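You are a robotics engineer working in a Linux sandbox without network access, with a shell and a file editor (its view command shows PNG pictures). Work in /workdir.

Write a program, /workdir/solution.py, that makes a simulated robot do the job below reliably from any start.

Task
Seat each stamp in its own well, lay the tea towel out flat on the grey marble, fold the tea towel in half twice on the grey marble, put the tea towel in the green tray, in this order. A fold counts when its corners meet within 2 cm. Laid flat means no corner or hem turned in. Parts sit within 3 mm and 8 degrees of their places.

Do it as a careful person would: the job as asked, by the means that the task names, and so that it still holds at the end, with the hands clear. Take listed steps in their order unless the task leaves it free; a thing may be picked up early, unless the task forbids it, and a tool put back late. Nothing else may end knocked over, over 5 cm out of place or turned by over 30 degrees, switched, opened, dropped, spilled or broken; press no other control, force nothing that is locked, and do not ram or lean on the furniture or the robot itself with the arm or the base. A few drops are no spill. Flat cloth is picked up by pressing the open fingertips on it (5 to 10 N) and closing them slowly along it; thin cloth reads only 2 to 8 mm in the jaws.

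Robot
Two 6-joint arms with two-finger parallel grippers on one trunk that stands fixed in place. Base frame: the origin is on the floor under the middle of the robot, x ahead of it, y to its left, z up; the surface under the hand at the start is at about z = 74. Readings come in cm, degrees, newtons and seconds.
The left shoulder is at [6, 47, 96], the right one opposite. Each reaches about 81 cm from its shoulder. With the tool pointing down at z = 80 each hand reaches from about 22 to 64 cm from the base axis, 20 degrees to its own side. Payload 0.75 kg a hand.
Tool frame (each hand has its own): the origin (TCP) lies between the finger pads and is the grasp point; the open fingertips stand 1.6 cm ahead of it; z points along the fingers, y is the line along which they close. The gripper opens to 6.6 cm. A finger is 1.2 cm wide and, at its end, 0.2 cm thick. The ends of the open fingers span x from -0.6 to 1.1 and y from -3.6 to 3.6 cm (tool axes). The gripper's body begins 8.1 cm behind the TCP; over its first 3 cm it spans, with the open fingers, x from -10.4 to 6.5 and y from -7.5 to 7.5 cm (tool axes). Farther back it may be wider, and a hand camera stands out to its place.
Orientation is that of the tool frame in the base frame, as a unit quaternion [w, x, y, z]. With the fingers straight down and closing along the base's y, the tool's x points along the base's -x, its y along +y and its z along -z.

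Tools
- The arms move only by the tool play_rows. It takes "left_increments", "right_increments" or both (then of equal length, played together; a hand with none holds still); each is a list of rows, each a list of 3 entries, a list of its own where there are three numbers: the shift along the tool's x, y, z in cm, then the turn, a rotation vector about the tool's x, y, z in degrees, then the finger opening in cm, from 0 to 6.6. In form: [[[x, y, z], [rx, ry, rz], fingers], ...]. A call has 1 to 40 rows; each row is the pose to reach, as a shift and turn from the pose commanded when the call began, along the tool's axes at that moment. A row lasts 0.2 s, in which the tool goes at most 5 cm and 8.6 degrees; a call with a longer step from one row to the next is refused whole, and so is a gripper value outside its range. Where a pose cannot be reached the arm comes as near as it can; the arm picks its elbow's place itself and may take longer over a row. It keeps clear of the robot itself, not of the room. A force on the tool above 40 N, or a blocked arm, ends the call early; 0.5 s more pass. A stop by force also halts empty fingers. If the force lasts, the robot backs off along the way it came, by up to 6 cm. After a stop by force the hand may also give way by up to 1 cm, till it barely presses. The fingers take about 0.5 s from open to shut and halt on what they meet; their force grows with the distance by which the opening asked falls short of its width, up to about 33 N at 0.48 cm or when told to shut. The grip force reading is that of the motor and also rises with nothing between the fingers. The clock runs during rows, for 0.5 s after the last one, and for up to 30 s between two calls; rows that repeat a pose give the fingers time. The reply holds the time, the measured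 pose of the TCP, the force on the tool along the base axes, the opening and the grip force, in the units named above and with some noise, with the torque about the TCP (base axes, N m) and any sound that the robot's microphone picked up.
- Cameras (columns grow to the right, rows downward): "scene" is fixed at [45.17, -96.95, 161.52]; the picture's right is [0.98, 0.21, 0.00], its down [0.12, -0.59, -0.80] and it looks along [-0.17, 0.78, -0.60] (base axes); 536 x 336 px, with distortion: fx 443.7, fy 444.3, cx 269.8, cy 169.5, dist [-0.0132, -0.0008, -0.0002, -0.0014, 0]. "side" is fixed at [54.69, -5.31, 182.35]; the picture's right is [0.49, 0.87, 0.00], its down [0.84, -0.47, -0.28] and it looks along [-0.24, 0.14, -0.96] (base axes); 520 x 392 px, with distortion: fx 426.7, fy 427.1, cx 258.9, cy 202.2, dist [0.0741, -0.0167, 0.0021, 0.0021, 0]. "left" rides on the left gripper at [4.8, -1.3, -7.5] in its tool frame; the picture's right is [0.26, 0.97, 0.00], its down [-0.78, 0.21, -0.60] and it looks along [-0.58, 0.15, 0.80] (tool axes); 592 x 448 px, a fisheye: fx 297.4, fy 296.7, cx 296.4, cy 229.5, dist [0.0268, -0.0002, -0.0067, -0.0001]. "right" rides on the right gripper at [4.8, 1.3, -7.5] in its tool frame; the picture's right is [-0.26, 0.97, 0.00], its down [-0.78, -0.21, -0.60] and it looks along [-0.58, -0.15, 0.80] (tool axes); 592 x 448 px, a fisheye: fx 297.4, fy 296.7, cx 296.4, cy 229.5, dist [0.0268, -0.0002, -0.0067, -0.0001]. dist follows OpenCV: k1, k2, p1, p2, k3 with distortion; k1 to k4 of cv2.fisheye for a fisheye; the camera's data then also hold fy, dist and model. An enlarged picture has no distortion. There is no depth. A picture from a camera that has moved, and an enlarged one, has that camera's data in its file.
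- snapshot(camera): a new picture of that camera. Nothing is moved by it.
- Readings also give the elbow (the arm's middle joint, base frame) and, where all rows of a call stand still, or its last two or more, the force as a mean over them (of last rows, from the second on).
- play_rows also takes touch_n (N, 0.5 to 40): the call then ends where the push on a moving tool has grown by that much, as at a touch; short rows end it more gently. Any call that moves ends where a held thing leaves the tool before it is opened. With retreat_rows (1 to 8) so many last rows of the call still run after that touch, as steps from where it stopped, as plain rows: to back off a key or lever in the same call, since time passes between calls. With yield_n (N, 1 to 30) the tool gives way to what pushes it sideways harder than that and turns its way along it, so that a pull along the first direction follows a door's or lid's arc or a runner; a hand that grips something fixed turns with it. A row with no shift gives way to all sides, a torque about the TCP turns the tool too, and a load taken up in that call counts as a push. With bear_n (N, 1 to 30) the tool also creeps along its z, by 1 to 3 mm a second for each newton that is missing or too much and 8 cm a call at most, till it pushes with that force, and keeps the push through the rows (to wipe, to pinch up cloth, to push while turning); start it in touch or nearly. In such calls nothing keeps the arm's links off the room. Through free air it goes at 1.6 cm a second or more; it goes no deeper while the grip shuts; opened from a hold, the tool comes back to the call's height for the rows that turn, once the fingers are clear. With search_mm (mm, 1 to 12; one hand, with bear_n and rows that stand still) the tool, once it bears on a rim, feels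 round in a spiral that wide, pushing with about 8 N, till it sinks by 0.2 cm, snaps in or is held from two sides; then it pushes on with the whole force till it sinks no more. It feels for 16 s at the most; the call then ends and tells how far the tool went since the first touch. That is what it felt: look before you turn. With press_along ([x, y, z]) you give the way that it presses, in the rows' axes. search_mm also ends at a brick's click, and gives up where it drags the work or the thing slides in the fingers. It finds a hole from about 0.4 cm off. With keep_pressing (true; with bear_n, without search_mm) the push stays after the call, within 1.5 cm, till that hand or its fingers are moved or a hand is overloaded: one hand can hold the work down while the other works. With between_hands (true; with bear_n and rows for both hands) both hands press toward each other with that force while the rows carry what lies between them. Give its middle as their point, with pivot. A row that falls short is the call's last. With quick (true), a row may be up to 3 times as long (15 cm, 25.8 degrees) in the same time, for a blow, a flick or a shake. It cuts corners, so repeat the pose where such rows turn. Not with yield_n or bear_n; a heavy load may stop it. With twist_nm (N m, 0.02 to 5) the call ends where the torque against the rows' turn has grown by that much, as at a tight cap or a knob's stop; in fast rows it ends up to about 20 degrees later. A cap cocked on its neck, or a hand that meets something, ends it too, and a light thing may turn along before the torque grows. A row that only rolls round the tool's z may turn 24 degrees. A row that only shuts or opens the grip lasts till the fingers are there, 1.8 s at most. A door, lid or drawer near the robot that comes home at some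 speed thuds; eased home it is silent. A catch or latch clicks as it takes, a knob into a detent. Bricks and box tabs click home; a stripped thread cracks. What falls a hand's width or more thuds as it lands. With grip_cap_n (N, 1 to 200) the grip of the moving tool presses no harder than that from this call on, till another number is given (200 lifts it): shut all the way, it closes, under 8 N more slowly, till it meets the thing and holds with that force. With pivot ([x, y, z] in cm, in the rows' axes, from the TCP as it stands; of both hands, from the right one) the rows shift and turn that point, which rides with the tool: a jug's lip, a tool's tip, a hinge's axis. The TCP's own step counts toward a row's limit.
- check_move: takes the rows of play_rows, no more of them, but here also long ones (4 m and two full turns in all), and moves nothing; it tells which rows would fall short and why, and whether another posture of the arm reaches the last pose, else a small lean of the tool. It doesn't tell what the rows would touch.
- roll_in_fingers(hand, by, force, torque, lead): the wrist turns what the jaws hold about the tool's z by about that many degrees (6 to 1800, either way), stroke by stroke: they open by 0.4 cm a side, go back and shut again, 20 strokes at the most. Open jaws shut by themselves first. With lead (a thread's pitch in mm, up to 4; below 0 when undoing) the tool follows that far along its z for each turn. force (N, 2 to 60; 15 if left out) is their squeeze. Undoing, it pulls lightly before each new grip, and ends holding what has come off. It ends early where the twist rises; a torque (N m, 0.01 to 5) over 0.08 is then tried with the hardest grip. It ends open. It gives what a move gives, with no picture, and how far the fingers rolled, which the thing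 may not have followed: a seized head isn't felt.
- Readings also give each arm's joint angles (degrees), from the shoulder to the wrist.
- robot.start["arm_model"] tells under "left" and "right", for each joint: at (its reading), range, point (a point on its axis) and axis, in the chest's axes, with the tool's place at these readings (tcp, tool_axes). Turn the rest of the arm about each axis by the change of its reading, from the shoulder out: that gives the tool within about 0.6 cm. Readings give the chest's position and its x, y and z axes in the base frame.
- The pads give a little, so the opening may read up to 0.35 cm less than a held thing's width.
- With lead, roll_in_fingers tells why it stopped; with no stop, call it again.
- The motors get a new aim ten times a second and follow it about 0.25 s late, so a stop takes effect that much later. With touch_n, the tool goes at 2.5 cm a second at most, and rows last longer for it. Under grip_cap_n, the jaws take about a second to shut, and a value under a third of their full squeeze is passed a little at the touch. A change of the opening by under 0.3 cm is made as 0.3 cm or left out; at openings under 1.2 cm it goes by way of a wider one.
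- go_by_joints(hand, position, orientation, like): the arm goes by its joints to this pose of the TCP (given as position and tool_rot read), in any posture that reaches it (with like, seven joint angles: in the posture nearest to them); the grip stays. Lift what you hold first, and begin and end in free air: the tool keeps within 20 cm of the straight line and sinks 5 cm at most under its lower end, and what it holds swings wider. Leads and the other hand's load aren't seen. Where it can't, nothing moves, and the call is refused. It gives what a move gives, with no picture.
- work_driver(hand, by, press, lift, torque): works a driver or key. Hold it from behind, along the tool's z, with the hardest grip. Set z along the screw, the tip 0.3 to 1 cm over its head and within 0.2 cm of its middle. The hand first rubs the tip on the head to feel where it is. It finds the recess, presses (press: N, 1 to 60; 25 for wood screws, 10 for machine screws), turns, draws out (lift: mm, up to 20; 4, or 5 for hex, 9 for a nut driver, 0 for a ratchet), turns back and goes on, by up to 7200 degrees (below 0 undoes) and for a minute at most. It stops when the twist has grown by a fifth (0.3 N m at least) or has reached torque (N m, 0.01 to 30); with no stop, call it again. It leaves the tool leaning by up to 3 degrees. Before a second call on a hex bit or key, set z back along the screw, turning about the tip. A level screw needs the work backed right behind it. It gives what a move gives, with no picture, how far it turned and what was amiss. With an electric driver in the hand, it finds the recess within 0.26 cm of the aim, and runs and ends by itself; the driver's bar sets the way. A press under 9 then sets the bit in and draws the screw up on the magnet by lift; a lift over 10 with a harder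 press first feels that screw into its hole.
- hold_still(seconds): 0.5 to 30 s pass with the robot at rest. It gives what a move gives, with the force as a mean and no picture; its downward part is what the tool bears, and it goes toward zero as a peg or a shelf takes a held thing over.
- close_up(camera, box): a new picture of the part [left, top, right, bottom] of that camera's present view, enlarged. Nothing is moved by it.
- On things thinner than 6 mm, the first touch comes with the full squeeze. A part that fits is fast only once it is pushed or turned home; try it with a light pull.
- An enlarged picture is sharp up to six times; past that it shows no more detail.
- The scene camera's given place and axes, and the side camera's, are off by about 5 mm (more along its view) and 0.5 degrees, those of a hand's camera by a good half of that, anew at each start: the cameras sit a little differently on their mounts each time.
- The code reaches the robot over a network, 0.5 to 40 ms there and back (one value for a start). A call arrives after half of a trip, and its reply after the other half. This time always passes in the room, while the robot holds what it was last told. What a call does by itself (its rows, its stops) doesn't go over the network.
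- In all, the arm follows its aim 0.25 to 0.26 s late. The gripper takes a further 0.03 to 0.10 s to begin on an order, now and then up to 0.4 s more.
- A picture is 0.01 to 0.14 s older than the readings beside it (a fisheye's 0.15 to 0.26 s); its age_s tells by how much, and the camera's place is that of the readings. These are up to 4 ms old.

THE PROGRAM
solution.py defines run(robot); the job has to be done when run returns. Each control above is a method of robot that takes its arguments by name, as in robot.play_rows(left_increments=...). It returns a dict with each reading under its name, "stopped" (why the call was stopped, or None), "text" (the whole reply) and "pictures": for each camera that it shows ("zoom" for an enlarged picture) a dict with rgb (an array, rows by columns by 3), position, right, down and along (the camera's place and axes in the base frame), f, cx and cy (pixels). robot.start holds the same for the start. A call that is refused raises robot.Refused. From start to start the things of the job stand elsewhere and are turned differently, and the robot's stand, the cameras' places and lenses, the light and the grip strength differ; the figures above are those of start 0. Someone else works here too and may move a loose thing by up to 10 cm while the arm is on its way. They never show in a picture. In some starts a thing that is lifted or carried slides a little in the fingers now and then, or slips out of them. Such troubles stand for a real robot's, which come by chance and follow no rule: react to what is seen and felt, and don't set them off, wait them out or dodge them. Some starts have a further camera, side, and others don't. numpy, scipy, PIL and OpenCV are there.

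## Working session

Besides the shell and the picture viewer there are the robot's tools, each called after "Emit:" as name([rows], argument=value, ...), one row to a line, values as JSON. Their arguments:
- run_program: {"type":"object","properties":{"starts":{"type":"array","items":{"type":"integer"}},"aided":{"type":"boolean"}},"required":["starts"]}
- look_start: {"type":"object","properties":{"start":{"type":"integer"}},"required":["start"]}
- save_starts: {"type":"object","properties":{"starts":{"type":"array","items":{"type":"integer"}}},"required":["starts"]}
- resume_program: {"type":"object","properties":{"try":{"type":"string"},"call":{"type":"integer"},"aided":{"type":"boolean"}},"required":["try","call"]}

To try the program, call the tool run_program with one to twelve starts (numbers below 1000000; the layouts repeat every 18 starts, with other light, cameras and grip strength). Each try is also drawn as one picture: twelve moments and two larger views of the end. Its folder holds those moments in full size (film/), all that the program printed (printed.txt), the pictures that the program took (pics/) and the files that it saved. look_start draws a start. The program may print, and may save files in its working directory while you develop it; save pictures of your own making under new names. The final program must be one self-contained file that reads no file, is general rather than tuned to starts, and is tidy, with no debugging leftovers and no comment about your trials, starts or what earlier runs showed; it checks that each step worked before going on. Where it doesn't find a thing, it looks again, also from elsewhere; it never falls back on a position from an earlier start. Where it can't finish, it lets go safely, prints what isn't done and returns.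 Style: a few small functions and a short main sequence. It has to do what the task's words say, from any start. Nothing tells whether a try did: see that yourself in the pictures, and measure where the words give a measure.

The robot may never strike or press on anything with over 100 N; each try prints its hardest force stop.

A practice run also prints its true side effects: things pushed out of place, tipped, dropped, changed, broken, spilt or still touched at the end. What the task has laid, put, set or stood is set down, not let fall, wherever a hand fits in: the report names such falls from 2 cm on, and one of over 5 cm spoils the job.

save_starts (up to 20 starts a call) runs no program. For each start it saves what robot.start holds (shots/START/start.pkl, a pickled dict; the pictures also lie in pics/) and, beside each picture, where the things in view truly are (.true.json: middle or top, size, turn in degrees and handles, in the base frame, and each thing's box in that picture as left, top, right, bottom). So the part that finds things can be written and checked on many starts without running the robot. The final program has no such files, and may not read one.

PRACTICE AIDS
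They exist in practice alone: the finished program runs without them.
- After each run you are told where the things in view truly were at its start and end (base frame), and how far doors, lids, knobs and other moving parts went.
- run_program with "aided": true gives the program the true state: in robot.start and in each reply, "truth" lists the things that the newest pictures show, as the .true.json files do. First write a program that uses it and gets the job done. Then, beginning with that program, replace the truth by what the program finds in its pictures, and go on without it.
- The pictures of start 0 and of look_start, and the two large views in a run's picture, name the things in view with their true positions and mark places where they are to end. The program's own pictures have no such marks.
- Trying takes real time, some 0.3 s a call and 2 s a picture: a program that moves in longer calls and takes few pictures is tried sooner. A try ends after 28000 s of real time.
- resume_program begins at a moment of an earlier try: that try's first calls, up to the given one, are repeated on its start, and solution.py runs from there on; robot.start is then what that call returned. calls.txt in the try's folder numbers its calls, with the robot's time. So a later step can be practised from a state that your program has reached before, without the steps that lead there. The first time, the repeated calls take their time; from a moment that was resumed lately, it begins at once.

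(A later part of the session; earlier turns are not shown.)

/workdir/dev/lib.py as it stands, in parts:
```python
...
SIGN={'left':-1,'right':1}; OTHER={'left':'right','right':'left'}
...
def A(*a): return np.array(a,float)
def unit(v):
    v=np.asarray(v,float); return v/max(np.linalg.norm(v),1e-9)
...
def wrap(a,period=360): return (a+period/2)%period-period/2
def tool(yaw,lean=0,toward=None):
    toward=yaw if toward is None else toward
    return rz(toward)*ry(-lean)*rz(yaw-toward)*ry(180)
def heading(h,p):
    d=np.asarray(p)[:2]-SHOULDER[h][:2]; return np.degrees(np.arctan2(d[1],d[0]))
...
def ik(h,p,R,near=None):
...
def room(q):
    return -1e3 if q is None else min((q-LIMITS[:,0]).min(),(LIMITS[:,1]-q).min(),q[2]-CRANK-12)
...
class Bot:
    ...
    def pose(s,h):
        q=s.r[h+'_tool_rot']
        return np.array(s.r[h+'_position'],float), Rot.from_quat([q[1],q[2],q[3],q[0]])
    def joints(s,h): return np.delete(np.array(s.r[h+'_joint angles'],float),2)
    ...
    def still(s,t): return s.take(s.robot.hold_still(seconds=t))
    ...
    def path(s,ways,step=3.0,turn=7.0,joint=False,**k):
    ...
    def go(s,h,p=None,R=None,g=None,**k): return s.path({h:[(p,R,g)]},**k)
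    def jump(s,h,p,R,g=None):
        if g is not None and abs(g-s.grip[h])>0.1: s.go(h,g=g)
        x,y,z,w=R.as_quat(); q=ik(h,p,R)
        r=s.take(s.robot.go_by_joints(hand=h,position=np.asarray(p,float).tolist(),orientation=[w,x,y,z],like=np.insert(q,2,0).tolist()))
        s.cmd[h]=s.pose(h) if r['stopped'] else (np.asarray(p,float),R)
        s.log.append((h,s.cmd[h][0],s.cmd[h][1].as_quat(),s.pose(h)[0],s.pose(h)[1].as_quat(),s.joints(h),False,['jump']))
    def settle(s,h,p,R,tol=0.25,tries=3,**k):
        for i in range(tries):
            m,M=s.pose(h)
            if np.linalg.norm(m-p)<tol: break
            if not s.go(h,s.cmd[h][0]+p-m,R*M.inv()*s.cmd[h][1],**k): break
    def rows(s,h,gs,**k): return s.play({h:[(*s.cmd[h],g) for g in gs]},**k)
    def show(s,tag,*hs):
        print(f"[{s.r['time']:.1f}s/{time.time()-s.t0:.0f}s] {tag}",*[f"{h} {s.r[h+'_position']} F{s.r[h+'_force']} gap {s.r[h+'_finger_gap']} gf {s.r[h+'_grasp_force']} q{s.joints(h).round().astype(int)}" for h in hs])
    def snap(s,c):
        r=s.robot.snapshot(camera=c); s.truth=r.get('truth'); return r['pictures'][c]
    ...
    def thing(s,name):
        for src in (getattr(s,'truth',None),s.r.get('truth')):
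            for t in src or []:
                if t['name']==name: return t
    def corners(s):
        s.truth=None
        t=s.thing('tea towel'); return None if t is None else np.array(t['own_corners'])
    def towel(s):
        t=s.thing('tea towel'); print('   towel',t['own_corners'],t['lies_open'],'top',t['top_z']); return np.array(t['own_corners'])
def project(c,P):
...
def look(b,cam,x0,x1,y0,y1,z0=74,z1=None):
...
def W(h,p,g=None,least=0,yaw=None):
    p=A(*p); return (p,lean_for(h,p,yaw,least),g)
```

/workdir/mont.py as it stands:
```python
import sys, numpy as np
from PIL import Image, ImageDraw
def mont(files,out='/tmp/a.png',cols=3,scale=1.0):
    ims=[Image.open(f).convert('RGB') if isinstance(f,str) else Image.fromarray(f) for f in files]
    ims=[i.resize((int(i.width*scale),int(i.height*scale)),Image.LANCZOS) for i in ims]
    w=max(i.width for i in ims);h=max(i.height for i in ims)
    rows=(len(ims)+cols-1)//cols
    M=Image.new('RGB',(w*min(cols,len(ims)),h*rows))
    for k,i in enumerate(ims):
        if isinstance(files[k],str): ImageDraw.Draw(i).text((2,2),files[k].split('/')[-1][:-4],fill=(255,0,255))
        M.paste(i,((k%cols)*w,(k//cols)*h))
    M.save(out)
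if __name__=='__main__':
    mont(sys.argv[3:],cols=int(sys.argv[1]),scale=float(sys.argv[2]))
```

Emit:
resume_program(try="010_start3", call=35, aided=true)

```text
start 3: the program ran to its end; ended at 73 s after 21 calls; force stops 0; side effects: tea towel is still touched; picture: runs/013_start3/film.png
truly, at the start (base frame, cm): round biscuit stamp middle [28.0, -28.7, 77.2], turned -90.0 degrees; square biscuit stamp middle [34.3, -12.0, 77.2], turned 57.0 degrees; six-sided biscuit stamp middle [28.0, -21.5, 77.2], turned -75.0 degrees; oval biscuit stamp middle [34.5, -21.5, 77.2], turned -40.0 degrees; three-sided biscuit stamp middle [40.1, -30.8, 77.2], turned -94.0 degrees; diamond biscuit stamp middle [28.0, -14.3, 77.2], turned -120.0 degrees; oblong biscuit stamp middle [39.5, -20.4, 77.2], turned -88.0 degrees; tea towel middle [39.1, 15.1, 76.0], its own corners [[41.6, 1.1, 74.1], [45.0, 14.7, 74.1], [32.0, 25.9, 74.1], [31.2, 15.6, 74.1]], 21% lying open; grey marble top [41.0, 15.0, 74.0], turned -90.0 degrees; towel tray top [39.0, 49.5, 74.4], turned -90.0 degrees; drying board middle [40.5, -21.5, 74.5], turned -90.0 degrees; stamp holder middle [50.8, -21.5, 75.8], turned -90.0 degrees; skinning box front clip middle [37.0, -35.1, 74.6], turned to 0.0 degrees (shut 0.0, open 90.0); skinning box lid middle [37.0, -42.5, 75.7], turned -180.0 degrees; skinning box left clip middle [47.3, -42.5, 74.6], turned to 0.0 degrees (shut 0.0, open 90.0); skinning box right clip middle [26.7, -42.5, 74.6], turned to 0.0 degrees (shut 0.0, open 90.0)
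truly, at the end (base frame, cm): round biscuit stamp middle [28.0, -28.7, 77.2], turned -90.0 degrees; square biscuit stamp middle [34.3, -12.0, 77.2], turned 57.0 degrees; six-sided biscuit stamp middle [28.0, -21.5, 77.2], turned -75.0 degrees; oval biscuit stamp middle [34.5, -21.5, 77.2], turned -40.0 degrees; three-sided biscuit stamp middle [40.1, -30.8, 77.2], turned -94.0 degrees; diamond biscuit stamp middle [28.0, -14.3, 77.2], turned -120.0 degrees; oblong biscuit stamp middle [39.5, -20.4, 77.2], turned -88.0 degrees; tea towel middle [39.1, 13.5, 101.8], its own corners [[35.9, -10.6, 105.3], [43.1, 25.7, 87.1], [40.3, 35.8, 106.8], [35.0, 7.4, 92.3]], 28% lying open; grey marble top [41.0, 15.0, 74.0], turned -90.0 degrees; towel tray top [39.0, 49.5, 74.4], turned -90.0 degrees; drying board middle [40.5, -21.5, 74.5], turned -90.0 degrees; green tray middle [39.0, 49.5, 75.1], turned -90.0 degrees; stamp holder middle [50.8, -21.5, 75.8], turned -90.0 degrees; yellow t-shirt middle [65.4, 49.7, 77.1], its own corners (two of the hem, then the upper outer ends) [[68.6, 50.8, 74.9], [66.0, 51.5, 74.1], [59.6, 58.3, 74.1], [68.1, 39.7, 74.2]], the middle of its top edge [61.0, 48.0, 74.2], 21% lying open; skinning box front clip middle [37.0, -35.1, 74.6], turned to 0.0 degrees (shut 0.0, open 90.0); second window handle middle [82.9, 30.6, 122.7], turned to 0.0 degrees (shut 0.0, open 90.0)
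truly, parts that move: skinning box front clip turns from 0 (shut) to 90 (open) degrees: 0 at the start, 0 to 0 on the way, 0 at the end; skinning box left clip turns from 0 (shut) to 90 (open) degrees: 0 at the start, 0 to 0 on the way, 0 at the end; skinning box right clip turns from 0 (shut) to 90 (open) degrees: 0 at the start, 0 to 0 on the way, 0 at the end; second window handle turns from 0 (shut) to 90 (open) degrees: 0 at the start, 0 to 0 on the way, 0 at the end
   towel [[39.0, 3.6, 135.3], [37.2, 0.9, 96.7], [39.1, 4.9, 89.5], [37.5, -0.3, 116.7]] 0.08 top 139.6
[56.7s/18s] pre left [33.17, 12.6, 88.15] F[2.5, -3.3, 5.2] gap 6.61 gf 0.1 q[ 52  24 143   0 -67   0]
   towel [[39.0, 3.6, 135.3], [37.7, 1.2, 96.8], [39.8, 5.1, 89.6], [36.4, -1.4, 116.6]] 0.08 top 139.6
[60.6s/38s] at left [39.08, 6.12, 94.23] F[7.1, -6.8, -7.6] gap 6.61 gf 0.1 q[ 51  20 125  -2 -46   1]
[61.7s/43s] shut left [38.96, 6.05, 94.33] F[6.7, -8.5, -1.1] gap 0.15 gf 33.2 q[ 51  20 125  -1 -46   1]
   towel [[39.0, 3.6, 135.3], [36.8, 1.7, 96.7], [38.7, 6.1, 90.9], [36.9, -1.1, 116.6]] 0.07 top 139.6
[63.9s/54s] l left [41.88, 19.96, 102.91] F[-0.3, -1.2, -8.4] gap 0.15 gf 33.0 q[ 37  -8 117   0  23   0]
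[66.0s/62s] r right [34.13, -9.59, 110.44] F[6.2, 8.8, 4.1] gap 0.15 gf 24.8 q[ 53  -7 103   0  37   0]
[70.0s/78s] swap left [42.0, 31.82, 108.35] F[1.8, -1.1, -6.6] gap 0.15 gf 32.9 q[ 23 -17 111   0  48   0] right [33.9, -10.18, 109.32] F[-5.5, -6.7, -4.8] gap 0.15 gf 25.4 q[53 -4 98  0 48  0]
   towel [[35.3, -11.4, 105.7], [43.9, 24.0, 86.1], [40.1, 33.0, 106.1], [34.7, 5.2, 90.8]] 0.28 top 110.7
[73.2s/91s] swap left [42.28, 34.78, 108.98] F[8.8, -3.0, 2.8] gap 0.15 gf 32.8 q[ 19 -19 112   0  48   0] right [33.91, -10.15, 109.35] F[-4.4, -4.4, -3.6] gap 0.15 gf 25.5 q[53 -4 97  0 48  0]
   towel [[35.9, -10.6, 105.3], [43.1, 25.7, 87.1], [40.3, 35.8, 106.8], [35.0, 7.4, 92.3]] 0.28 top 111.3
```

```bash
cd /workdir/runs/013*/pics; python3 /workdir/mont.py 4 0.75 $(ls *.png | tail -4); tail -4 ../calls.txt
```

```text
53 70.0 s close_up
54 71.2 s play_rows
55 73.2 s hold_still
56 73.2 s close_up
```

View /tmp/a.png

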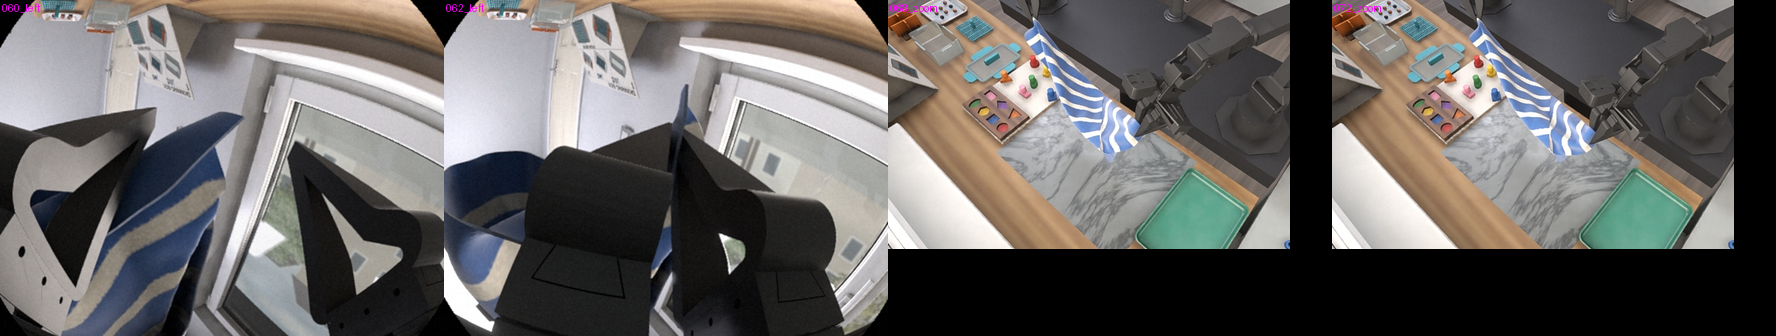

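```bash
cd /workdir; cat > solution.py <<'E'
import sys; sys.path.insert(0,'/workdir/dev')
from lib import *
def run(robot):
    b=Bot(robot); b.grip={'left':0,'right':0}
    b.path({'left':[W('left',(60,31,104),least=20),W('left',(58,32,97),least=20),W('left',(40,37,78),least=0)],'right':[W('right',(45,-12,104),least=20),W('right',(43,-11,97),least=20),W('right',(25,-6,78),least=0)]},step=2)
    b.show('laid','left','right'); b.truth=None; b.towel()
    b.path({h:[(None,None,3)] for h in SIGN})
    b.path({h:[(b.cmd[h][0]+A(0,0,10),None,None)] for h in SIGN})
    b.path({'left':[W('left',(30,55,100))],'right':[W('right',(25,-30,100))]})
    look(b,'scene',20,65,-12,42,74); look(b,'side',20,65,-12,42,74); b.towel()
E
```

```text
(no output)
```

Emit:
resume_program(try="013_start3", call=55, aided=true)

```text
start 3: the program ran to its end; ended at 84 s after 8 calls; force stops 0; side effects: none; picture: runs/014_start3/film.png
truly, at the start (base frame, cm): round biscuit stamp middle [28.0, -28.7, 77.2], turned -90.0 degrees; square biscuit stamp middle [34.3, -12.0, 77.2], turned 57.0 degrees; six-sided biscuit stamp middle [28.0, -21.5, 77.2], turned -75.0 degrees; oval biscuit stamp middle [34.5, -21.5, 77.2], turned -40.0 degrees; three-sided biscuit stamp middle [40.1, -30.8, 77.2], turned -94.0 degrees; diamond biscuit stamp middle [28.0, -14.3, 77.2], turned -120.0 degrees; oblong biscuit stamp middle [39.5, -20.4, 77.2], turned -88.0 degrees; tea towel middle [39.1, 15.1, 76.0], its own corners [[41.6, 1.1, 74.1], [45.0, 14.7, 74.1], [32.0, 25.9, 74.1], [31.2, 15.6, 74.1]], 21% lying open; grey marble top [41.0, 15.0, 74.0], turned -90.0 degrees; towel tray top [39.0, 49.5, 74.4], turned -90.0 degrees; drying board middle [40.5, -21.5,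 74.5], turned -90.0 degrees; stamp holder middle [50.8, -21.5, 75.8], turned -90.0 degrees; skinning box front clip middle [37.0, -35.1, 74.6], turned to 0.0 degrees (shut 0.0, open 90.0); skinning box lid middle [37.0, -42.5, 75.7], turned -180.0 degrees; skinning box left clip middle [47.3, -42.5, 74.6], turned to 0.0 degrees (shut 0.0, open 90.0); skinning box right clip middle [26.7, -42.5, 74.6], turned to 0.0 degrees (shut 0.0, open 90.0)
truly, at the end (base frame, cm): round biscuit stamp middle [28.0, -28.7, 77.2], turned -90.0 degrees; square biscuit stamp middle [34.3, -12.0, 77.2], turned 57.0 degrees; six-sided biscuit stamp middle [28.0, -21.5, 77.2], turned -75.0 degrees; oval biscuit stamp middle [34.5, -21.5, 77.2], turned -40.0 degrees; three-sided biscuit stamp middle [40.1, -30.8, 77.2], turned -94.0 degrees; diamond biscuit stamp middle [28.0, -14.3, 77.2], turned -120.0 degrees; oblong biscuit stamp middle [39.5, -20.4, 77.2], turned -88.0 degrees; tea towel middle [38.6, 15.3, 74.5], its own corners [[27.3, -9.7, 74.1], [56.2, 23.4, 74.1], [39.2, 39.1, 74.5], [42.1, 7.5, 74.1]], 43% lying open; grey marble top [41.0, 15.0, 74.0], turned -90.0 degrees; towel tray top [39.0, 49.5, 74.4], turned -90.0 degrees; green tray middle [39.0, 49.5, 75.1], turned -90.0 degrees; skinning box right clip middle [26.7, -42.5, 74.6], turned to 0.0 degrees (shut 0.0, open 90.0); skinning box front clip middle [37.0, -35.1, 74.6], turned to 0.0 degrees (shut 0.0, open 90.0); blue thrust collar middle [27.0, 72.0, 74.6], turned -90.0 degrees; drying board middle [40.5, -21.5, 74.5], turned -90.0 degrees; skinning box lid middle [37.0, -42.5, 75.7], turned -180.0 degrees
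truly, parts that move: skinning box front clip turns from 0 (shut) to 90 (open) degrees: 0 at the start, 0 to 0 on the way, 0 at the end; skinning box left clip turns from 0 (shut) to 90 (open) degrees: 0 at the start, 0 to 0 on the way, 0 at the end; skinning box right clip turns from 0 (shut) to 90 (open) degrees: 0 at the start, 0 to 0 on the way, 0 at the end; second window handle turns from 0 (shut) to 90 (open) degrees: 0 at the start, 0 to 0 on the way, 0 at the end
[79.4s/21s] laid left [40.62, 36.86, 78.98] F[3.3, 0.0, 4.2] gap 0.15 gf 33.1 q[ 16  21 119   0  39   0] right [25.29, -6.18, 78.17] F[-3.7, -9.7, 2.4] gap 0.15 gf 25.3 q[65 35 94  0 51  0]
   towel [[26.2, -8.2, 74.1], [56.2, 23.5, 74.1], [37.8, 38.1, 78.9], [42.1, 7.5, 74.1]] 0.42 top 81.1
   towel [[27.3, -9.7, 74.1], [56.2, 23.4, 74.1], [39.2, 39.1, 74.5], [42.1, 7.5, 74.1]] 0.43 top 78.0
```

```bash
cd /workdir/runs/014*/pics; python3 /workdir/mont.py 2 1 $(ls *zoom.png | tail -2); tail -5 ../calls.txt
```

```text
59 84.2 s play_rows
60 84.2 s snapshot
61 84.3 s close_up
62 84.3 s snapshot
63 84.4 s close_up
```

View /tmp/a.png

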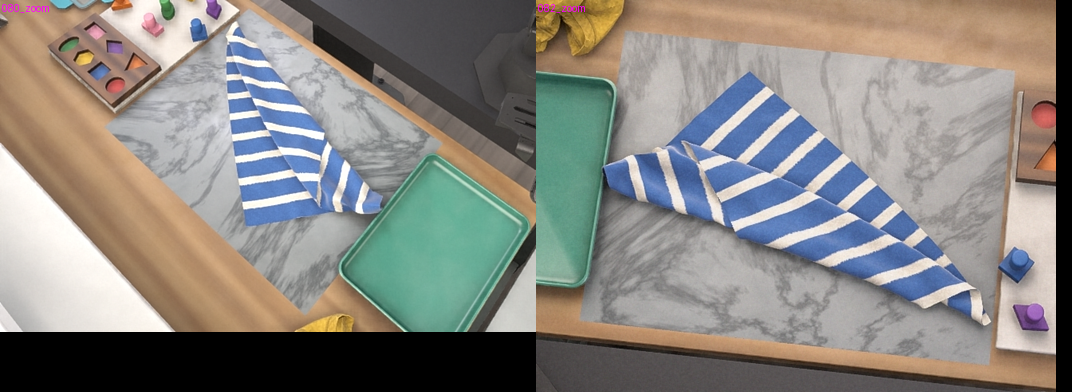

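```bash
cd /workdir; cat >> dev/lib.py <<'E'
def flat_view(c,x0,x1,y0,y1,res=10,z=74.1):
    """picture redrawn on the level plane: rows = x, columns = y"""
    X,Y=np.meshgrid(np.arange(x0,x1,1/res),np.arange(y0,y1,1/res),indexing='ij')
    uv=project(c,np.stack([X,Y,np.full_like(X,z)],-1)).astype(np.float32)
    return cv2.remap(np.asarray(c['rgb']),uv[...,0],uv[...,1],cv2.INTER_LINEAR),X,Y
def blueness(im):
    f=im.astype(np.float32)+8
    return np.log(f[...,2]/f[...,0])
def blue_tip(b,h,c,out,r=4):
    im,X,Y=flat_view(b.snap(h),c[0]-r,c[0]+r,c[1]-r,c[1]+r,20)
    m=cv2.morphologyEx(((blueness(im)>0.45)&(im[...,2]>60)).astype(np.uint8),cv2.MORPH_OPEN,np.ones((3,3)))>0
    k=np.argmax(np.where(m,X*out[0]+Y*out[1],-1e9)); return A(X.flat[k],Y.flat[k],74.1)
def spot(b,cam,p,r=6): return look(b,cam,p[0]-r,p[0]+r,p[1]-r,p[1]+r,74,74+r)
E
cat > solution.py <<'E'
import sys; sys.path.insert(0,'/workdir/dev')
from lib import *
def trial(b,name,close,off,g=3.0,lean=0):
    h='left'; C=b.corners(); c=C[1]; e=unit((C[0]-c)*[1,1,0]); n=np.cross(e,[0,0,1.]); n*=np.sign(n@(C[2]-c))
    y=unit(close[0]*e+close[1]*n); yaw=np.degrees(np.arctan2(y[1],y[0]))-90; yaw=heading(h,c)+wrap(yaw-heading(h,c),180)
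    R=tool(yaw,lean,np.degrees(np.arctan2(y[1],y[0]))); z=R.apply([0,0,1.]); x=R.apply([1.,0,0])
    tcp=lambda c,up: c+off[0]*e+off[1]*n-1.6*z-0.25*x+A(0,0,up+g/2*np.sin(np.radians(lean)))
    b.go(h,tcp(c,7),R,6.6); b.go(h,tcp(c,3),R); t=blue_tip(b,h,c,-e-n); print(name,'seen',t,'true',c)
    b.go(h,g=g); b.settle(h,tcp(t,1),R,0.15)
    b.rows(h,[g]*6,bear_n=6); b.show('bear',h); print('   tip rel',(b.pose(h)[0]-tcp(t,0)).round(2))
    b.rows(h,[g/2,0],bear_n=6); b.show('shut',h)
    p=b.pose(h)[0]; b.go(h,p+A(0,0,7)+1.5*(e+n),step=2); b.show('up',h); print('   corner-tcp',(b.corners()[1]-b.pose(h)[0]).round(1)); spot(b,'scene',b.pose(h)[0]); 
    b.go(h,p+A(0,0,1.0),step=1.5); b.go(h,g=g); b.go(h,p+A(0,0,10)); spot(b,'scene',p); b.towel()
def run(robot):
    b=Bot(robot); b.go('left',A(50,25,90),tool(-20))
    trial(b,'V2',(1,-1),(1.8,1.8))
    trial(b,'V3',(0,1),(1.5,0.8))
    trial(b,'V1',(1,1),(1.8,1.8))
    trial(b,'V5',(1,0),(2.2,1.0))
E
```

```text
(no output)
```

Emit:
resume_program(try="014_start3", call=59, aided=true)

```text
start 3: the program ran to its end; ended at 152 s after 62 calls; force stops 0; side effects: none; picture: runs/015_start3/film.png
truly, at the start (base frame, cm): round biscuit stamp middle [28.0, -28.7, 77.2], turned -90.0 degrees; square biscuit stamp middle [34.3, -12.0, 77.2], turned 57.0 degrees; six-sided biscuit stamp middle [28.0, -21.5, 77.2], turned -75.0 degrees; oval biscuit stamp middle [34.5, -21.5, 77.2], turned -40.0 degrees; three-sided biscuit stamp middle [40.1, -30.8, 77.2], turned -94.0 degrees; diamond biscuit stamp middle [28.0, -14.3, 77.2], turned -120.0 degrees; oblong biscuit stamp middle [39.5, -20.4, 77.2], turned -88.0 degrees; tea towel middle [39.1, 15.1, 76.0], its own corners [[41.6, 1.1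, 74.1], [45.0, 14.7, 74.1], [32.0, 25.9, 74.1], [31.2, 15.6, 74.1]], 21% lying open; grey marble top [41.0, 15.0, 74.0], turned -90.0 degrees; towel tray top [39.0, 49.5, 74.4], turned -90.0 degrees; drying board middle [40.5, -21.5, 74.5], turned -90.0 degrees; stamp holder middle [50.8, -21.5, 75.8], turned -90.0 degrees; skinning box front clip middle [37.0, -35.1, 74.6], turned to 0.0 degrees (shut 0.0, open 90.0); skinning box lid middle [37.0, -42.5, 75.7], turned -180.0 degrees; skinning box left clip middle [47.3, -42.5, 74.6], turned to 0.0 degrees (shut 0.0, open 90.0); skinning box right clip middle [26.7, -42.5, 74.6], turned to 0.0 degrees (shut 0.0, open 90.0)
truly, at the end (base frame, cm): round biscuit stamp middle [28.0, -28.7, 77.2], turned -90.0 degrees; square biscuit stamp middle [34.3, -12.0, 77.2], turned 57.0 degrees; six-sided biscuit stamp middle [28.0, -21.5, 77.2], turned -75.0 degrees; oval biscuit stamp middle [34.5, -21.5, 77.2], turned -40.0 degrees; three-sided biscuit stamp middle [40.1, -30.8, 77.2], turned -94.0 degrees; diamond biscuit stamp middle [28.0, -14.3, 77.2], turned -120.0 degrees; oblong biscuit stamp middle [39.5, -20.4, 77.2], turned -88.0 degrees; tea towel middle [42.2, 16.0, 74.5], its own corners [[31.2, -9.3, 74.1], [59.8, 23.5, 74.1], [44.7, 39.2, 74.6], [44.7, 8.4, 74.1]], 43% lying open; grey marble top [41.0, 15.0, 74.0], turned -90.0 degrees; towel tray top [39.0, 49.5, 74.4], turned -90.0 degrees; skinning box right clip middle [26.7, -42.5, 74.6], turned to 0.0 degrees (shut 0.0, open 90.0); skinning box front clip middle [37.0, -35.1, 74.6], turned to 0.0 degrees (shut 0.0, open 90.0); yellow t-shirt middle [65.4, 49.7, 77.1], its own corners (two of the hem, then the upper outer ends) [[68.6, 50.8, 74.9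], [66.0, 51.5, 74.1], [59.6, 58.3, 74.1], [68.1, 39.7, 74.2]], the middle of its top edge [61.0, 48.0, 74.2], 21% lying open; skinning box lid middle [37.0, -42.5, 75.7], turned -180.0 degrees; drying board middle [40.5, -21.5, 74.5], turned -90.0 degrees; green tray middle [39.0, 49.5, 75.1], turned -90.0 degrees
truly, parts that move: skinning box front clip turns from 0 (shut) to 90 (open) degrees: 0 at the start, 0 to 0 on the way, 0 at the end; skinning box left clip turns from 0 (shut) to 90 (open) degrees: 0 at the start, 0 to 0 on the way, 0 at the end; skinning box right clip turns from 0 (shut) to 90 (open) degrees: 0 at the start, 0 to 0 on the way, 0 at the end; second window handle turns from 0 (shut) to 90 (open) degrees: 0 at the start, 0 to 0 on the way, 0 at the end
V2 seen [55.65 23.2  74.1 ] true [56.2 23.4 74.1]
[94.9s/15s] bear left [53.6, 22.88, 75.76] F[-6.9, 4.4, 9.2] gap 3.0 gf 0.1 q[27 51 68  0 60 30]
   tip rel [ 0.24 -0.16  0.06]
[96.5s/19s] shut left [53.74, 22.72, 75.73] F[-1.9, 0.8, 10.6] gap 0.0 gf 25.9 q[27 51 68  0 60 31]
[97.8s/22s] up left [52.03, 23.37, 79.86] F[17.2, -8.6, -6.0] gap 0.0 gf 26.3 q[27 45 72  0 65 31]
   corner-tcp [ 4.9  0.6 -5.8]
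   towel [[28.9, -10.0, 74.1], [57.3, 22.8, 74.1], [40.9, 39.2, 74.3], [42.4, 7.8, 74.1]] 0.43 top 78.1
V3 seen [56.8 22.3 74.1] true [57.3 22.8 74.1]
[109.4s/46s] bear left [55.3, 21.77, 75.68] F[-14.3, 7.3, 12.0] gap 3.0 gf 1.2 q[27 55 59  0 65 76]
   tip rel [-0.08 -0.11 -0.02]
[111.3s/52s] shut left [55.35, 21.75, 75.72] F[-1.5, 0.9, 8.3] gap 0.23 gf 32.9 q[27 55 59  0 65 76]
[112.7s/56s] up left [53.62, 22.4, 80.12] F[17.4, -9.0, -4.8] gap 0.23 gf 32.9 q[27 49 64  0 70 76]
   corner-tcp [ 1.3  0.8 -2.3]
   towel [[29.7, -9.7, 74.1], [58.1, 22.8, 74.1], [42.2, 39.2, 74.4], [43.4, 8.1, 74.1]] 0.43 top 78.1
V1 seen [57.55 23.65 74.1 ] true [58.1 22.8 74.1]
[127.1s/86s] bear left [55.35, 23.17, 76.13] F[3.7, -0.6, 1.7] gap 3.0 gf 0.0 q[ 26  53  63   0  63 -60]
   tip rel [ 0.32 -0.06  0.43]
[128.0s/89s] shut left [55.41, 23.15, 76.11] F[-1.0, 1.4, 3.7] gap 0.0 gf 25.7 q[ 26  53  63   0  62 -60]
[129.3s/91s] up left [53.71, 23.8, 81.12] F[18.0, -8.1, -4.3] gap 0.0 gf 26.3 q[ 26  45  68   0  67 -60]
   corner-tcp [ 4.5 -1.  -7. ]
   towel [[29.7, -9.7, 74.1], [58.2, 22.8, 74.1], [42.2, 39.2, 74.4], [43.4, 8.1, 74.1]] 0.43 top 78.1
V5 seen [57.55 22.95 74.1 ] true [58.2 22.8 74.1]
[141.0s/115s] bear left [55.49, 21.74, 75.74] F[-16.2, 8.0, 10.0] gap 3.0 gf 0.2 q[ 27  56  58   0  66 -14]
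   tip rel [-0.05 -0.05  0.04]
[147.2s/135s] shut left [55.74, 21.6, 75.72] F[-9.3, 4.6, 8.8] gap 0.3 gf 3.2 q[ 27  56  58   0  65 -14]
[148.5s/140s] up left [54.0, 22.28, 79.73] F[18.6, -9.4, -5.3] gap 0.15 gf 32.9 q[ 27  50  62   0  70 -14]
   corner-tcp [ 1.8  1.4 -3.8]
   towel [[31.2, -9.3, 74.1], [59.8, 23.5, 74.1], [44.7, 39.2, 74.6], [44.7, 8.4, 74.1]] 0.43 top 78.2
```

```bash
cd /workdir/runs/015*/pics; python3 /workdir/mont.py 4 0.75 $(ls *zoom.png | tail -8)
```

```text
(no output)
```

View /tmp/a.png

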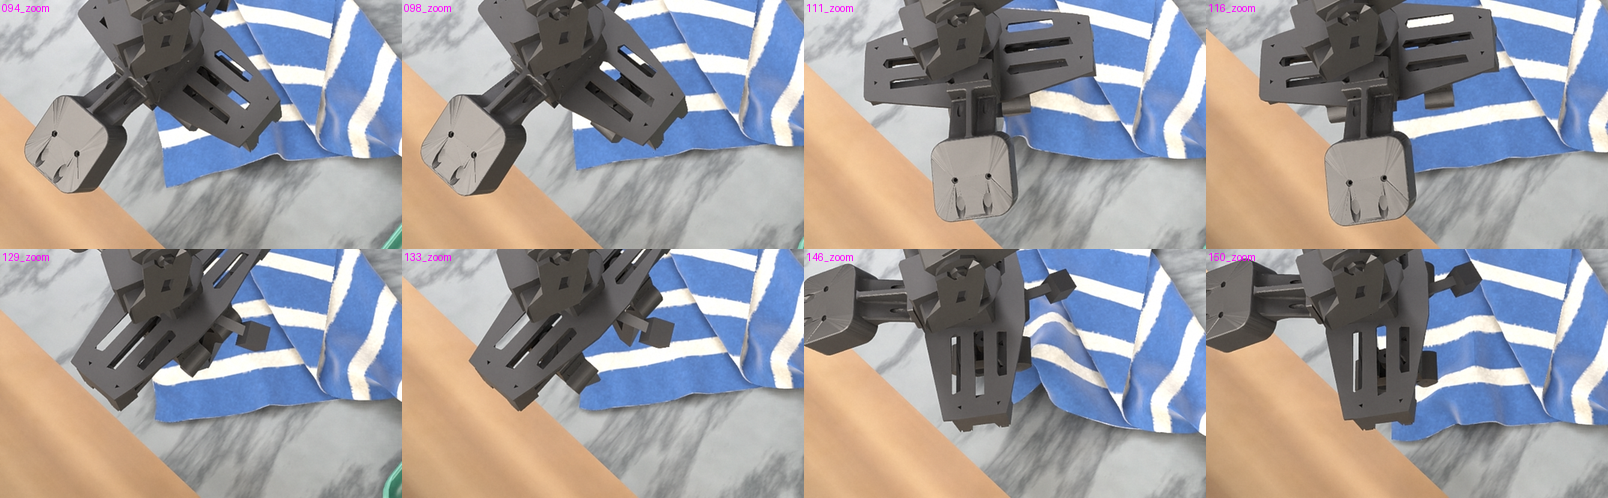

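```bash
cd /workdir
cat > solution.py <<'E'
import sys; sys.path.insert(0,'/workdir/dev')
from lib import *
def run(robot):
    b=Bot(robot); rng=np.random.default_rng(1); D=[]
    yc=b.thing('grey marble')['top'][1]
    b.jump('left',*W('left',(25,70,105))); b.jump('right',*W('right',(25,-60,105)))
    Z=[look(b,'side',x,x+22,y,y+22) for x in(20,40) for y in (yc-50,yc-29,yc-11,yc+7)]+[look(b,'scene',20,62,yc-27,yc+27),look(b,'side',20,62,yc-27,yc+27)]
    for h in SIGN:
        for i in range(30):
            while True:
                p=A(rng.uniform(28,58),yc+(rng.uniform(-22,18) if h=='left' else rng.uniform(-38,-10)),rng.uniform(85,100)); hd=heading(h,p)
                R=tool(hd+rng.uniform(-100,100)*(i%3>0),rng.uniform(0,45)*(i%2),hd); q=ik(h,p,R)
                if room(q)>4 and q[4]>15: break
            b.jump(h,p,R)
            if i%2: b.go(h,p+rng.uniform(-2,2,3)*[1,1,0.5])
            b.still(0.5); D.append((h,b.cmd[h],b.pose(h),b.joints(h),dict(b.r),b.snap(h)))
        b.jump(h,*W(h,(25,-60*SIGN[h],105)))
    p=A(50,yc-36,84); R=tool(30); b.jump('right',p,R); n=len(b.log)
    for ax in range(3):
        for d in [.3]*6+[-.3]*12+[.3]*6:
            p=p+d*np.eye(3)[ax]; b.go('right',p)
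    pickle.dump((D,Z,b.log,n,yc),open('cal.pkl','wb'))
E
```

```text
(no output)
```

Emit:
run_program(starts=[3,4], aided=true)

```text
start 3: the program ran to its end; ended at 260 s after 297 calls; force stops 0; side effects: none; picture: runs/016_start3/film.png
truly, at the start (base frame, cm): round biscuit stamp middle [28.0, -28.7, 77.2], turned -90.0 degrees; square biscuit stamp middle [34.3, -12.0, 77.2], turned 57.0 degrees; six-sided biscuit stamp middle [28.0, -21.5, 77.2], turned -75.0 degrees; oval biscuit stamp middle [34.5, -21.5, 77.2], turned -40.0 degrees; three-sided biscuit stamp middle [40.1, -30.8, 77.2], turned -94.0 degrees; diamond biscuit stamp middle [28.0, -14.3, 77.2], turned -120.0 degrees; oblong biscuit stamp middle [39.5, -20.4, 77.2], turned -88.0 degrees; tea towel middle [39.1, 15.1, 76.0], its own corners [[41.6, 1.1, 74.1], [45.0, 14.7, 74.1], [32.0, 25.9, 74.1], [31.2, 15.6, 74.1]], 21% lying open; grey marble top [41.0, 15.0, 74.0], turned -90.0 degrees; towel tray top [39.0, 49.5, 74.4], turned -90.0 degrees; drying board middle [40.5, -21.5, 74.5], turned -90.0 degrees; stamp holder middle [50.8, -21.5, 75.8], turned -90.0 degrees; skinning box front clip middle [37.0, -35.1, 74.6], turned to 0.0 degrees (shut 0.0, open 90.0); skinning box lid middle [37.0, -42.5, 75.7], turned -180.0 degrees; skinning box left clip middle [47.3, -42.5, 74.6], turned to 0.0 degrees (shut 0.0, open 90.0); skinning box right clip middle [26.7, -42.5, 74.6], turned to 0.0 degrees (shut 0.0, open 90.0)
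truly, at the end (base frame, cm): round biscuit stamp middle [28.0, -28.7, 77.2], turned -90.0 degrees; square biscuit stamp middle [34.3, -12.0, 77.2], turned 57.0 degrees; six-sided biscuit stamp middle [28.0, -21.5, 77.2], turned -75.0 degrees; oval biscuit stamp middle [34.5, -21.5, 77.2], turned -40.0 degrees; three-sided biscuit stamp middle [40.1, -30.8, 77.2], turned -94.0 degrees; diamond biscuit stamp middle [28.0, -14.3, 77.2], turned -120.0 degrees; oblong biscuit stamp middle [39.5, -20.4, 77.2], turned -88.0 degrees; tea towel middle [39.1, 15.1, 76.0], its own corners [[41.6, 1.1, 74.1], [45.0, 14.7, 74.1], [32.0, 25.9, 74.1], [31.2, 15.6, 74.1]], 21% lying open; grey marble top [41.0, 15.0, 74.0], turned -90.0 degrees; towel tray top [39.0, 49.5, 74.4], turned -90.0 degrees; stamp holder middle [50.8, -21.5, 75.8], turned -90.0 degrees; drying board middle [40.5, -21.5, 74.5], turned -90.0 degrees; skinning box front clip middle [37.0, -35.1, 74.6], turned to 0.0 degrees (shut 0.0, open 90.0); skinning box left clip middle [47.3, -42.5, 74.6], turned to 0.0 degrees (shut 0.0, open 90.0); skinning box lid middle [37.0, -42.5, 75.7], turned -180.0 degrees; skinning box right clip middle [26.7, -42.5, 74.6], turned to 0.0 degrees (shut 0.0, open 90.0)
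truly, parts that move: skinning box front clip turns from 0 (shut) to 90 (open) degrees: 0 at the start, 0 to 0 on the way, 0 at the end; skinning box left clip turns from 0 (shut) to 90 (open) degrees: 0 at the start, 0 to 0 on the way, 0 at the end; skinning box right clip turns from 0 (shut) to 90 (open) degrees: 0 at the start, 0 to 0 on the way, 0 at the end; skinning box back clip turns from 0 (shut) to 90 (open) degrees: 0 at the start, 0 to 0 on the way, 0 at the end

start 4: the program ran to its end; ended at 256 s after 297 calls; force stops 0; side effects: none; picture: runs/016_start4/film.png
truly, at the start (base frame, cm): round biscuit stamp middle [29.1, -30.1, 77.2], turned -31.0 degrees; square biscuit stamp middle [36.2, -15.6, 77.2], turned 69.0 degrees; six-sided biscuit stamp middle [28.0, -21.5, 77.2], turned -75.0 degrees; oval biscuit stamp middle [34.5, -21.5, 77.2], turned -40.0 degrees; three-sided biscuit stamp middle [38.6, -27.3, 77.2], turned 175.0 degrees; diamond biscuit stamp middle [27.8, -11.7, 77.2], turned 104.0 degrees; oblong biscuit stamp middle [40.7, -21.5, 77.2], turned -80.0 degrees; tea towel middle [38.8, 14.7, 75.9], its own corners [[41.0, 0.6, 74.1], [44.5, 13.3, 74.1], [32.8, 25.9, 74.1], [35.9, 16.9, 77.2]], 21% lying open; grey marble top [41.0, 15.0, 74.0], turned -90.0 degrees; towel tray top [39.6, 49.3, 74.4], turned -90.0 degrees; drying board middle [40.5, -21.5, 74.5], turned -90.0 degrees; stamp holder middle [50.8, -21.5, 75.8], turned -90.0 degrees; skinning box front clip middle [37.0, -35.1, 74.6], turned to 0.0 degrees (shut 0.0, open 90.0); skinning box lid middle [37.0, -42.5, 75.7], turned -180.0 degrees; skinning box right clip middle [26.7, -42.5, 74.6], turned to 0.0 degrees (shut 0.0,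 open 90.0); skinning box left clip middle [47.3, -42.5, 74.6], turned to 0.0 degrees (shut 0.0, open 90.0)
truly, at the end (base frame, cm): round biscuit stamp middle [29.1, -30.1, 77.2], turned -31.0 degrees; square biscuit stamp middle [36.2, -15.6, 77.2], turned 69.0 degrees; six-sided biscuit stamp middle [28.0, -21.5, 77.2], turned -75.0 degrees; oval biscuit stamp middle [34.5, -21.5, 77.2], turned -40.0 degrees; three-sided biscuit stamp middle [38.6, -27.3, 77.2], turned 175.0 degrees; diamond biscuit stamp middle [27.8, -11.7, 77.2], turned 104.0 degrees; oblong biscuit stamp middle [40.7, -21.5, 77.2], turned -80.0 degrees; tea towel middle [38.8, 14.7, 75.9], its own corners [[41.0, 0.6, 74.1], [44.5, 13.3, 74.1], [32.8, 25.9, 74.1], [35.9, 16.9, 77.2]], 21% lying open; grey marble top [41.0, 15.0, 74.0], turned -90.0 degrees; towel tray top [39.6, 49.3, 74.4], turned -90.0 degrees; stamp holder middle [50.8, -21.5, 75.8], turned -90.0 degrees; drying board middle [40.5, -21.5, 74.5], turned -90.0 degrees; skinning box front clip middle [37.0, -35.1, 74.6], turned to 0.0 degrees (shut 0.0, open 90.0); skinning box left clip middle [47.3, -42.5, 74.6], turned to 0.0 degrees (shut 0.0, open 90.0); skinning box lid middle [37.0, -42.5, 75.7], turned -180.0 degrees; skinning box right clip middle [26.7, -42.5, 74.6], turned to 0.0 degrees (shut 0.0, open 90.0)
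truly, parts that move: skinning box front clip turns from 0 (shut) to 90 (open) degrees: 0 at the start, 0 to 0 on the way, 0 at the end; skinning box right clip turns from 0 (shut) to 90 (open) degrees: 0 at the start, 0 to 0 on the way, 0 at the end; skinning box left clip turns from 0 (shut) to 90 (open) degrees: 0 at the start, 0 to 0 on the way, 0 at the end; skinning box back clip turns from 0 (shut) to 90 (open) degrees: 0 at the start, 0 to 0 on the way, 0 at the end
```

```bash
cd /workdir; ls -l --time-style=full-iso runs/016*/solution.py runs/016*/cal.pkl | awk '{print $7,$9}'; cd dev; python3 - <<'E'
from lib import *
np.set_printoptions(precision=2,suppress=True,linewidth=200)
D,Z,log,n,yc=pickle.load(open('../runs/016_start3/cal.pkl','rb'))
for k,(h,cp,cq,p,q,j,cut,kk) in enumerate(log[n-1:n+72]):
    if k%2: continue
    qc=ik(h,cp,Rot.from_quat(cq)); qm=ik(h,p,Rot.from_quat(q))
    print(k,cp,p-cp,'dq',qm-qc)
E
```

```text
21:50:53.873497612 runs/016_start3/cal.pkl
21:44:18.946732884 runs/016_start3/solution.py
21:50:45.309497299 runs/016_start4/cal.pkl
21:44:13.790422212 runs/016_start4/solution.py
0 [ 50. -21.  84.] [-0.48 -0.35 -0.64] dq [-0.04  0.37  0.66 -0.08  0.42 -0.02]
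2 [ 50.6 -21.   84. ] [-0.43 -0.1  -0.67] dq [ 0.22  0.41  0.63 -0.21 -0.03  0.18]
4 [ 51.2 -21.   84. ] [-0.34 -0.15 -0.72] dq [ 0.12  0.54  0.48 -0.22 -0.01  0.08]
6 [ 51.8 -21.   84. ] [-0.43 -0.18 -0.69] dq [ 0.14  0.31  0.83 -0.23 -0.14  0.09]
8 [ 51.2 -21.   84. ] [-0.11 -0.37 -1.14] dq [-0.27  1.46 -0.39 -0.07  0.48 -0.37]
10 [ 50.6 -21.   84. ] [-0.39 -0.48 -2.12] dq [-0.2   2.48 -0.21 -0.13  0.37 -0.17]
12 [ 50. -21.  84.] [-0.39 -0.5  -2.32] dq [-0.2   2.83 -0.39 -0.17  0.46 -0.15]
14 [ 49.4 -21.   84. ] [-0.38 -0.5  -2.22] dq [-0.2   2.69 -0.3  -0.19  0.4  -0.28]
16 [ 48.8 -21.   84. ] [-0.47 -0.49 -2.28] dq [-0.15  2.7  -0.14 -0.13  0.33 -0.25]
18 [ 48.2 -21.   84. ] [-0.41 -0.48 -2.21] dq [-0.17  2.69 -0.21 -0.15  0.31 -0.13]
20 [ 48.8 -21.   84. ] [-0.73 -0.34 -1.86] dq [ 0.15  1.75  0.74 -0.14 -0.06  0.05]
22 [ 49.4 -21.   84. ] [-0.5  -0.18 -0.97] dq [ 0.15  0.73  0.7  -0.1  -0.09  0.07]
24 [ 50. -21.  84.] [-0.46 -0.09 -0.68] dq [ 0.22  0.3   0.86 -0.12 -0.3   0.14]
26 [ 50.  -20.4  84. ] [-0.28 -0.39 -0.64] dq [-0.18  0.33  0.72 -0.09 -0.07 -0.28]
28 [ 50.  -19.8  84. ] [-0.28 -0.4  -0.73] dq [-0.19  0.38  0.8  -0.07 -0.21 -0.18]
30 [ 50.  -19.2  84. ] [-0.27 -0.34 -0.73] dq [-0.14  0.45  0.66 -0.06 -0.14 -0.13]
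32 [ 50.  -19.8  84. ] [-0.26  0.07 -0.85] dq [ 0.22  1.16 -0.4   0.    0.44  0.09]
34 [ 50.  -20.4  84. ] [-0.38 -0.09 -1.38] dq [ 0.15  1.74 -0.37 -0.04  0.55  0.04]
36 [ 50. -21.  84.] [-0.5  -0.09 -1.88] dq [ 0.22  2.31 -0.35 -0.04  0.44  0.08]
38 [ 50.  -21.6  84. ] [-0.59 -0.23 -2.34] dq [ 0.13  2.77 -0.2  -0.07  0.3   0.  ]
40 [ 50.  -22.2  84. ] [-0.56 -0.2  -2.3 ] dq [ 0.15  2.81 -0.35 -0.09  0.4   0.14]
42 [ 50.  -22.8  84. ] [-0.61 -0.14 -2.25] dq [ 0.2   2.73 -0.27 -0.    0.38  0.15]
44 [ 50.  -22.2  84. ] [-0.6  -0.54 -2.11] dq [-0.15  2.19  0.42 -0.14  0.14 -0.25]
46 [ 50.  -21.6  84. ] [-0.48 -0.47 -1.63] dq [-0.14  1.61  0.44 -0.15  0.11 -0.09]
48 [ 50. -21.  84.] [-0.43 -0.41 -1.19] dq [-0.13  0.94  0.75 -0.05 -0.13 -0.13]
50 [ 50.  -21.   84.6] [-0.43 -0.38 -1.55] dq [-0.1   1.49  0.48 -0.07 -0.05 -0.09]
52 [ 50.  -21.   85.2] [-0.47 -0.4  -1.9 ] dq [-0.09  1.91  0.44 -0.09 -0.06 -0.18]
54 [ 50.  -21.   85.8] [-0.63 -0.48 -2.38] dq [-0.09  2.31  0.69 -0.05 -0.14 -0.23]
56 [ 50.  -21.   85.2] [-0.45 -0.38 -1.72] dq [-0.09  1.89  0.1  -0.06  0.4  -0.23]
58 [ 50.  -21.   84.6] [-0.22 -0.25 -1.12] dq [-0.06  1.38 -0.22 -0.17  0.43 -0.01]
60 [ 50. -21.  84.] [-0.1  -0.16 -0.65] dq [-0.08  0.95 -0.41 -0.06  0.54 -0.18]
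62 [ 50.  -21.   83.4] [-0.08 -0.15 -0.33] dq [-0.08  0.49 -0.22 -0.04  0.45 -0.2 ]
64 [ 50.  -21.   82.8] [-0.06 -0.1  -0.27] dq [-0.05  0.52 -0.41 -0.04  0.61 -0.16]
66 [ 50.  -21.   82.2] [-0.1  -0.12 -0.25] dq [-0.03  0.35 -0.13 -0.07  0.39 -0.13]
68 [ 50.  -21.   82.8] [-0.21 -0.18 -0.92] dq [-0.03  1.02  0.03 -0.06  0.04 -0.13]
70 [ 50.  -21.   83.4] [-0.48 -0.31 -1.48] dq [-0.    1.49  0.34 -0.07  0.09 -0.1 ]
72 [ 50. -21.  84.] [-0.61 -0.42 -1.96] dq [-0.04  1.88  0.63 -0.06 -0.11 -0.17]
```

```bash
cd /workdir
cd dev; cat > cal1.py <<'E'
from lib import *
from scipy.optimize import least_squares
import sys
np.set_printoptions(precision=2,suppress=True,linewidth=200)
def rays(c,uv):
    uv=np.asarray(uv,float).reshape(-1,1,2); K=np.array([[c['f'],0,c['cx']],[0,c.get('fy',c['f']),c['cy']],[0,0,1]])
    if c.get('model')=='fisheye':
        u=(uv[:,0]-[c['cx'],c['cy']])/[c['f'],c['fy']]; td=np.hypot(*u.T)+1e-12; t=td.copy(); k=c['dist']
        for _ in range(8): t=td/(1+k[0]*t**2+k[1]*t**4+k[2]*t**6+k[3]*t**8)
        d=np.c_[u*(np.sin(t)/td)[:,None],np.cos(t)]
    else:
        u=cv2.undistortPoints(uv,K,c.get('dist'))[:,0]; d=np.c_[u,np.ones(len(u))]
    return d@np.array([c['right'],c['down'],c['along']])
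def moved(c,x,about=None):
    Q=Rot.from_rotvec(np.radians(x[3:6])); about=c['position'] if about is None else about
    return dict(c,position=about+Q.apply(c['position']-about)+x[:3],right=Q.apply(c['right']),down=Q.apply(c['down']),along=Q.apply(c['along']))
def hp(im,res=10):
    g=np.log(cv2.cvtColor(im,cv2.COLOR_RGB2GRAY).astype(np.float32)+10)
    return cv2.GaussianBlur(g,(0,0),0.12*res)-cv2.GaussianBlur(g,(0,0),1.0*res)
def ortho(run):
    D,Z,log,n,yc=pickle.load(open(f'../runs/{run}/cal.pkl','rb'))
    return D,Z,yc
if __name__=='__main__':
    from mont import mont
    out=[]
    for run in('016_start3','016_start4'):
        D,Z,yc=ortho(run)
        for z in Z[-2:]:
            im,X,Y=flat_view(z,18,64,yc-30,yc+30,10,74); cv2.rectangle(im,(50,40),(550,420),(255,0,0),1); out.append(im)
    mont(out,cols=2)
E
cp ../mont.py .; python3 cal1.py
```

```text
(no output)
```

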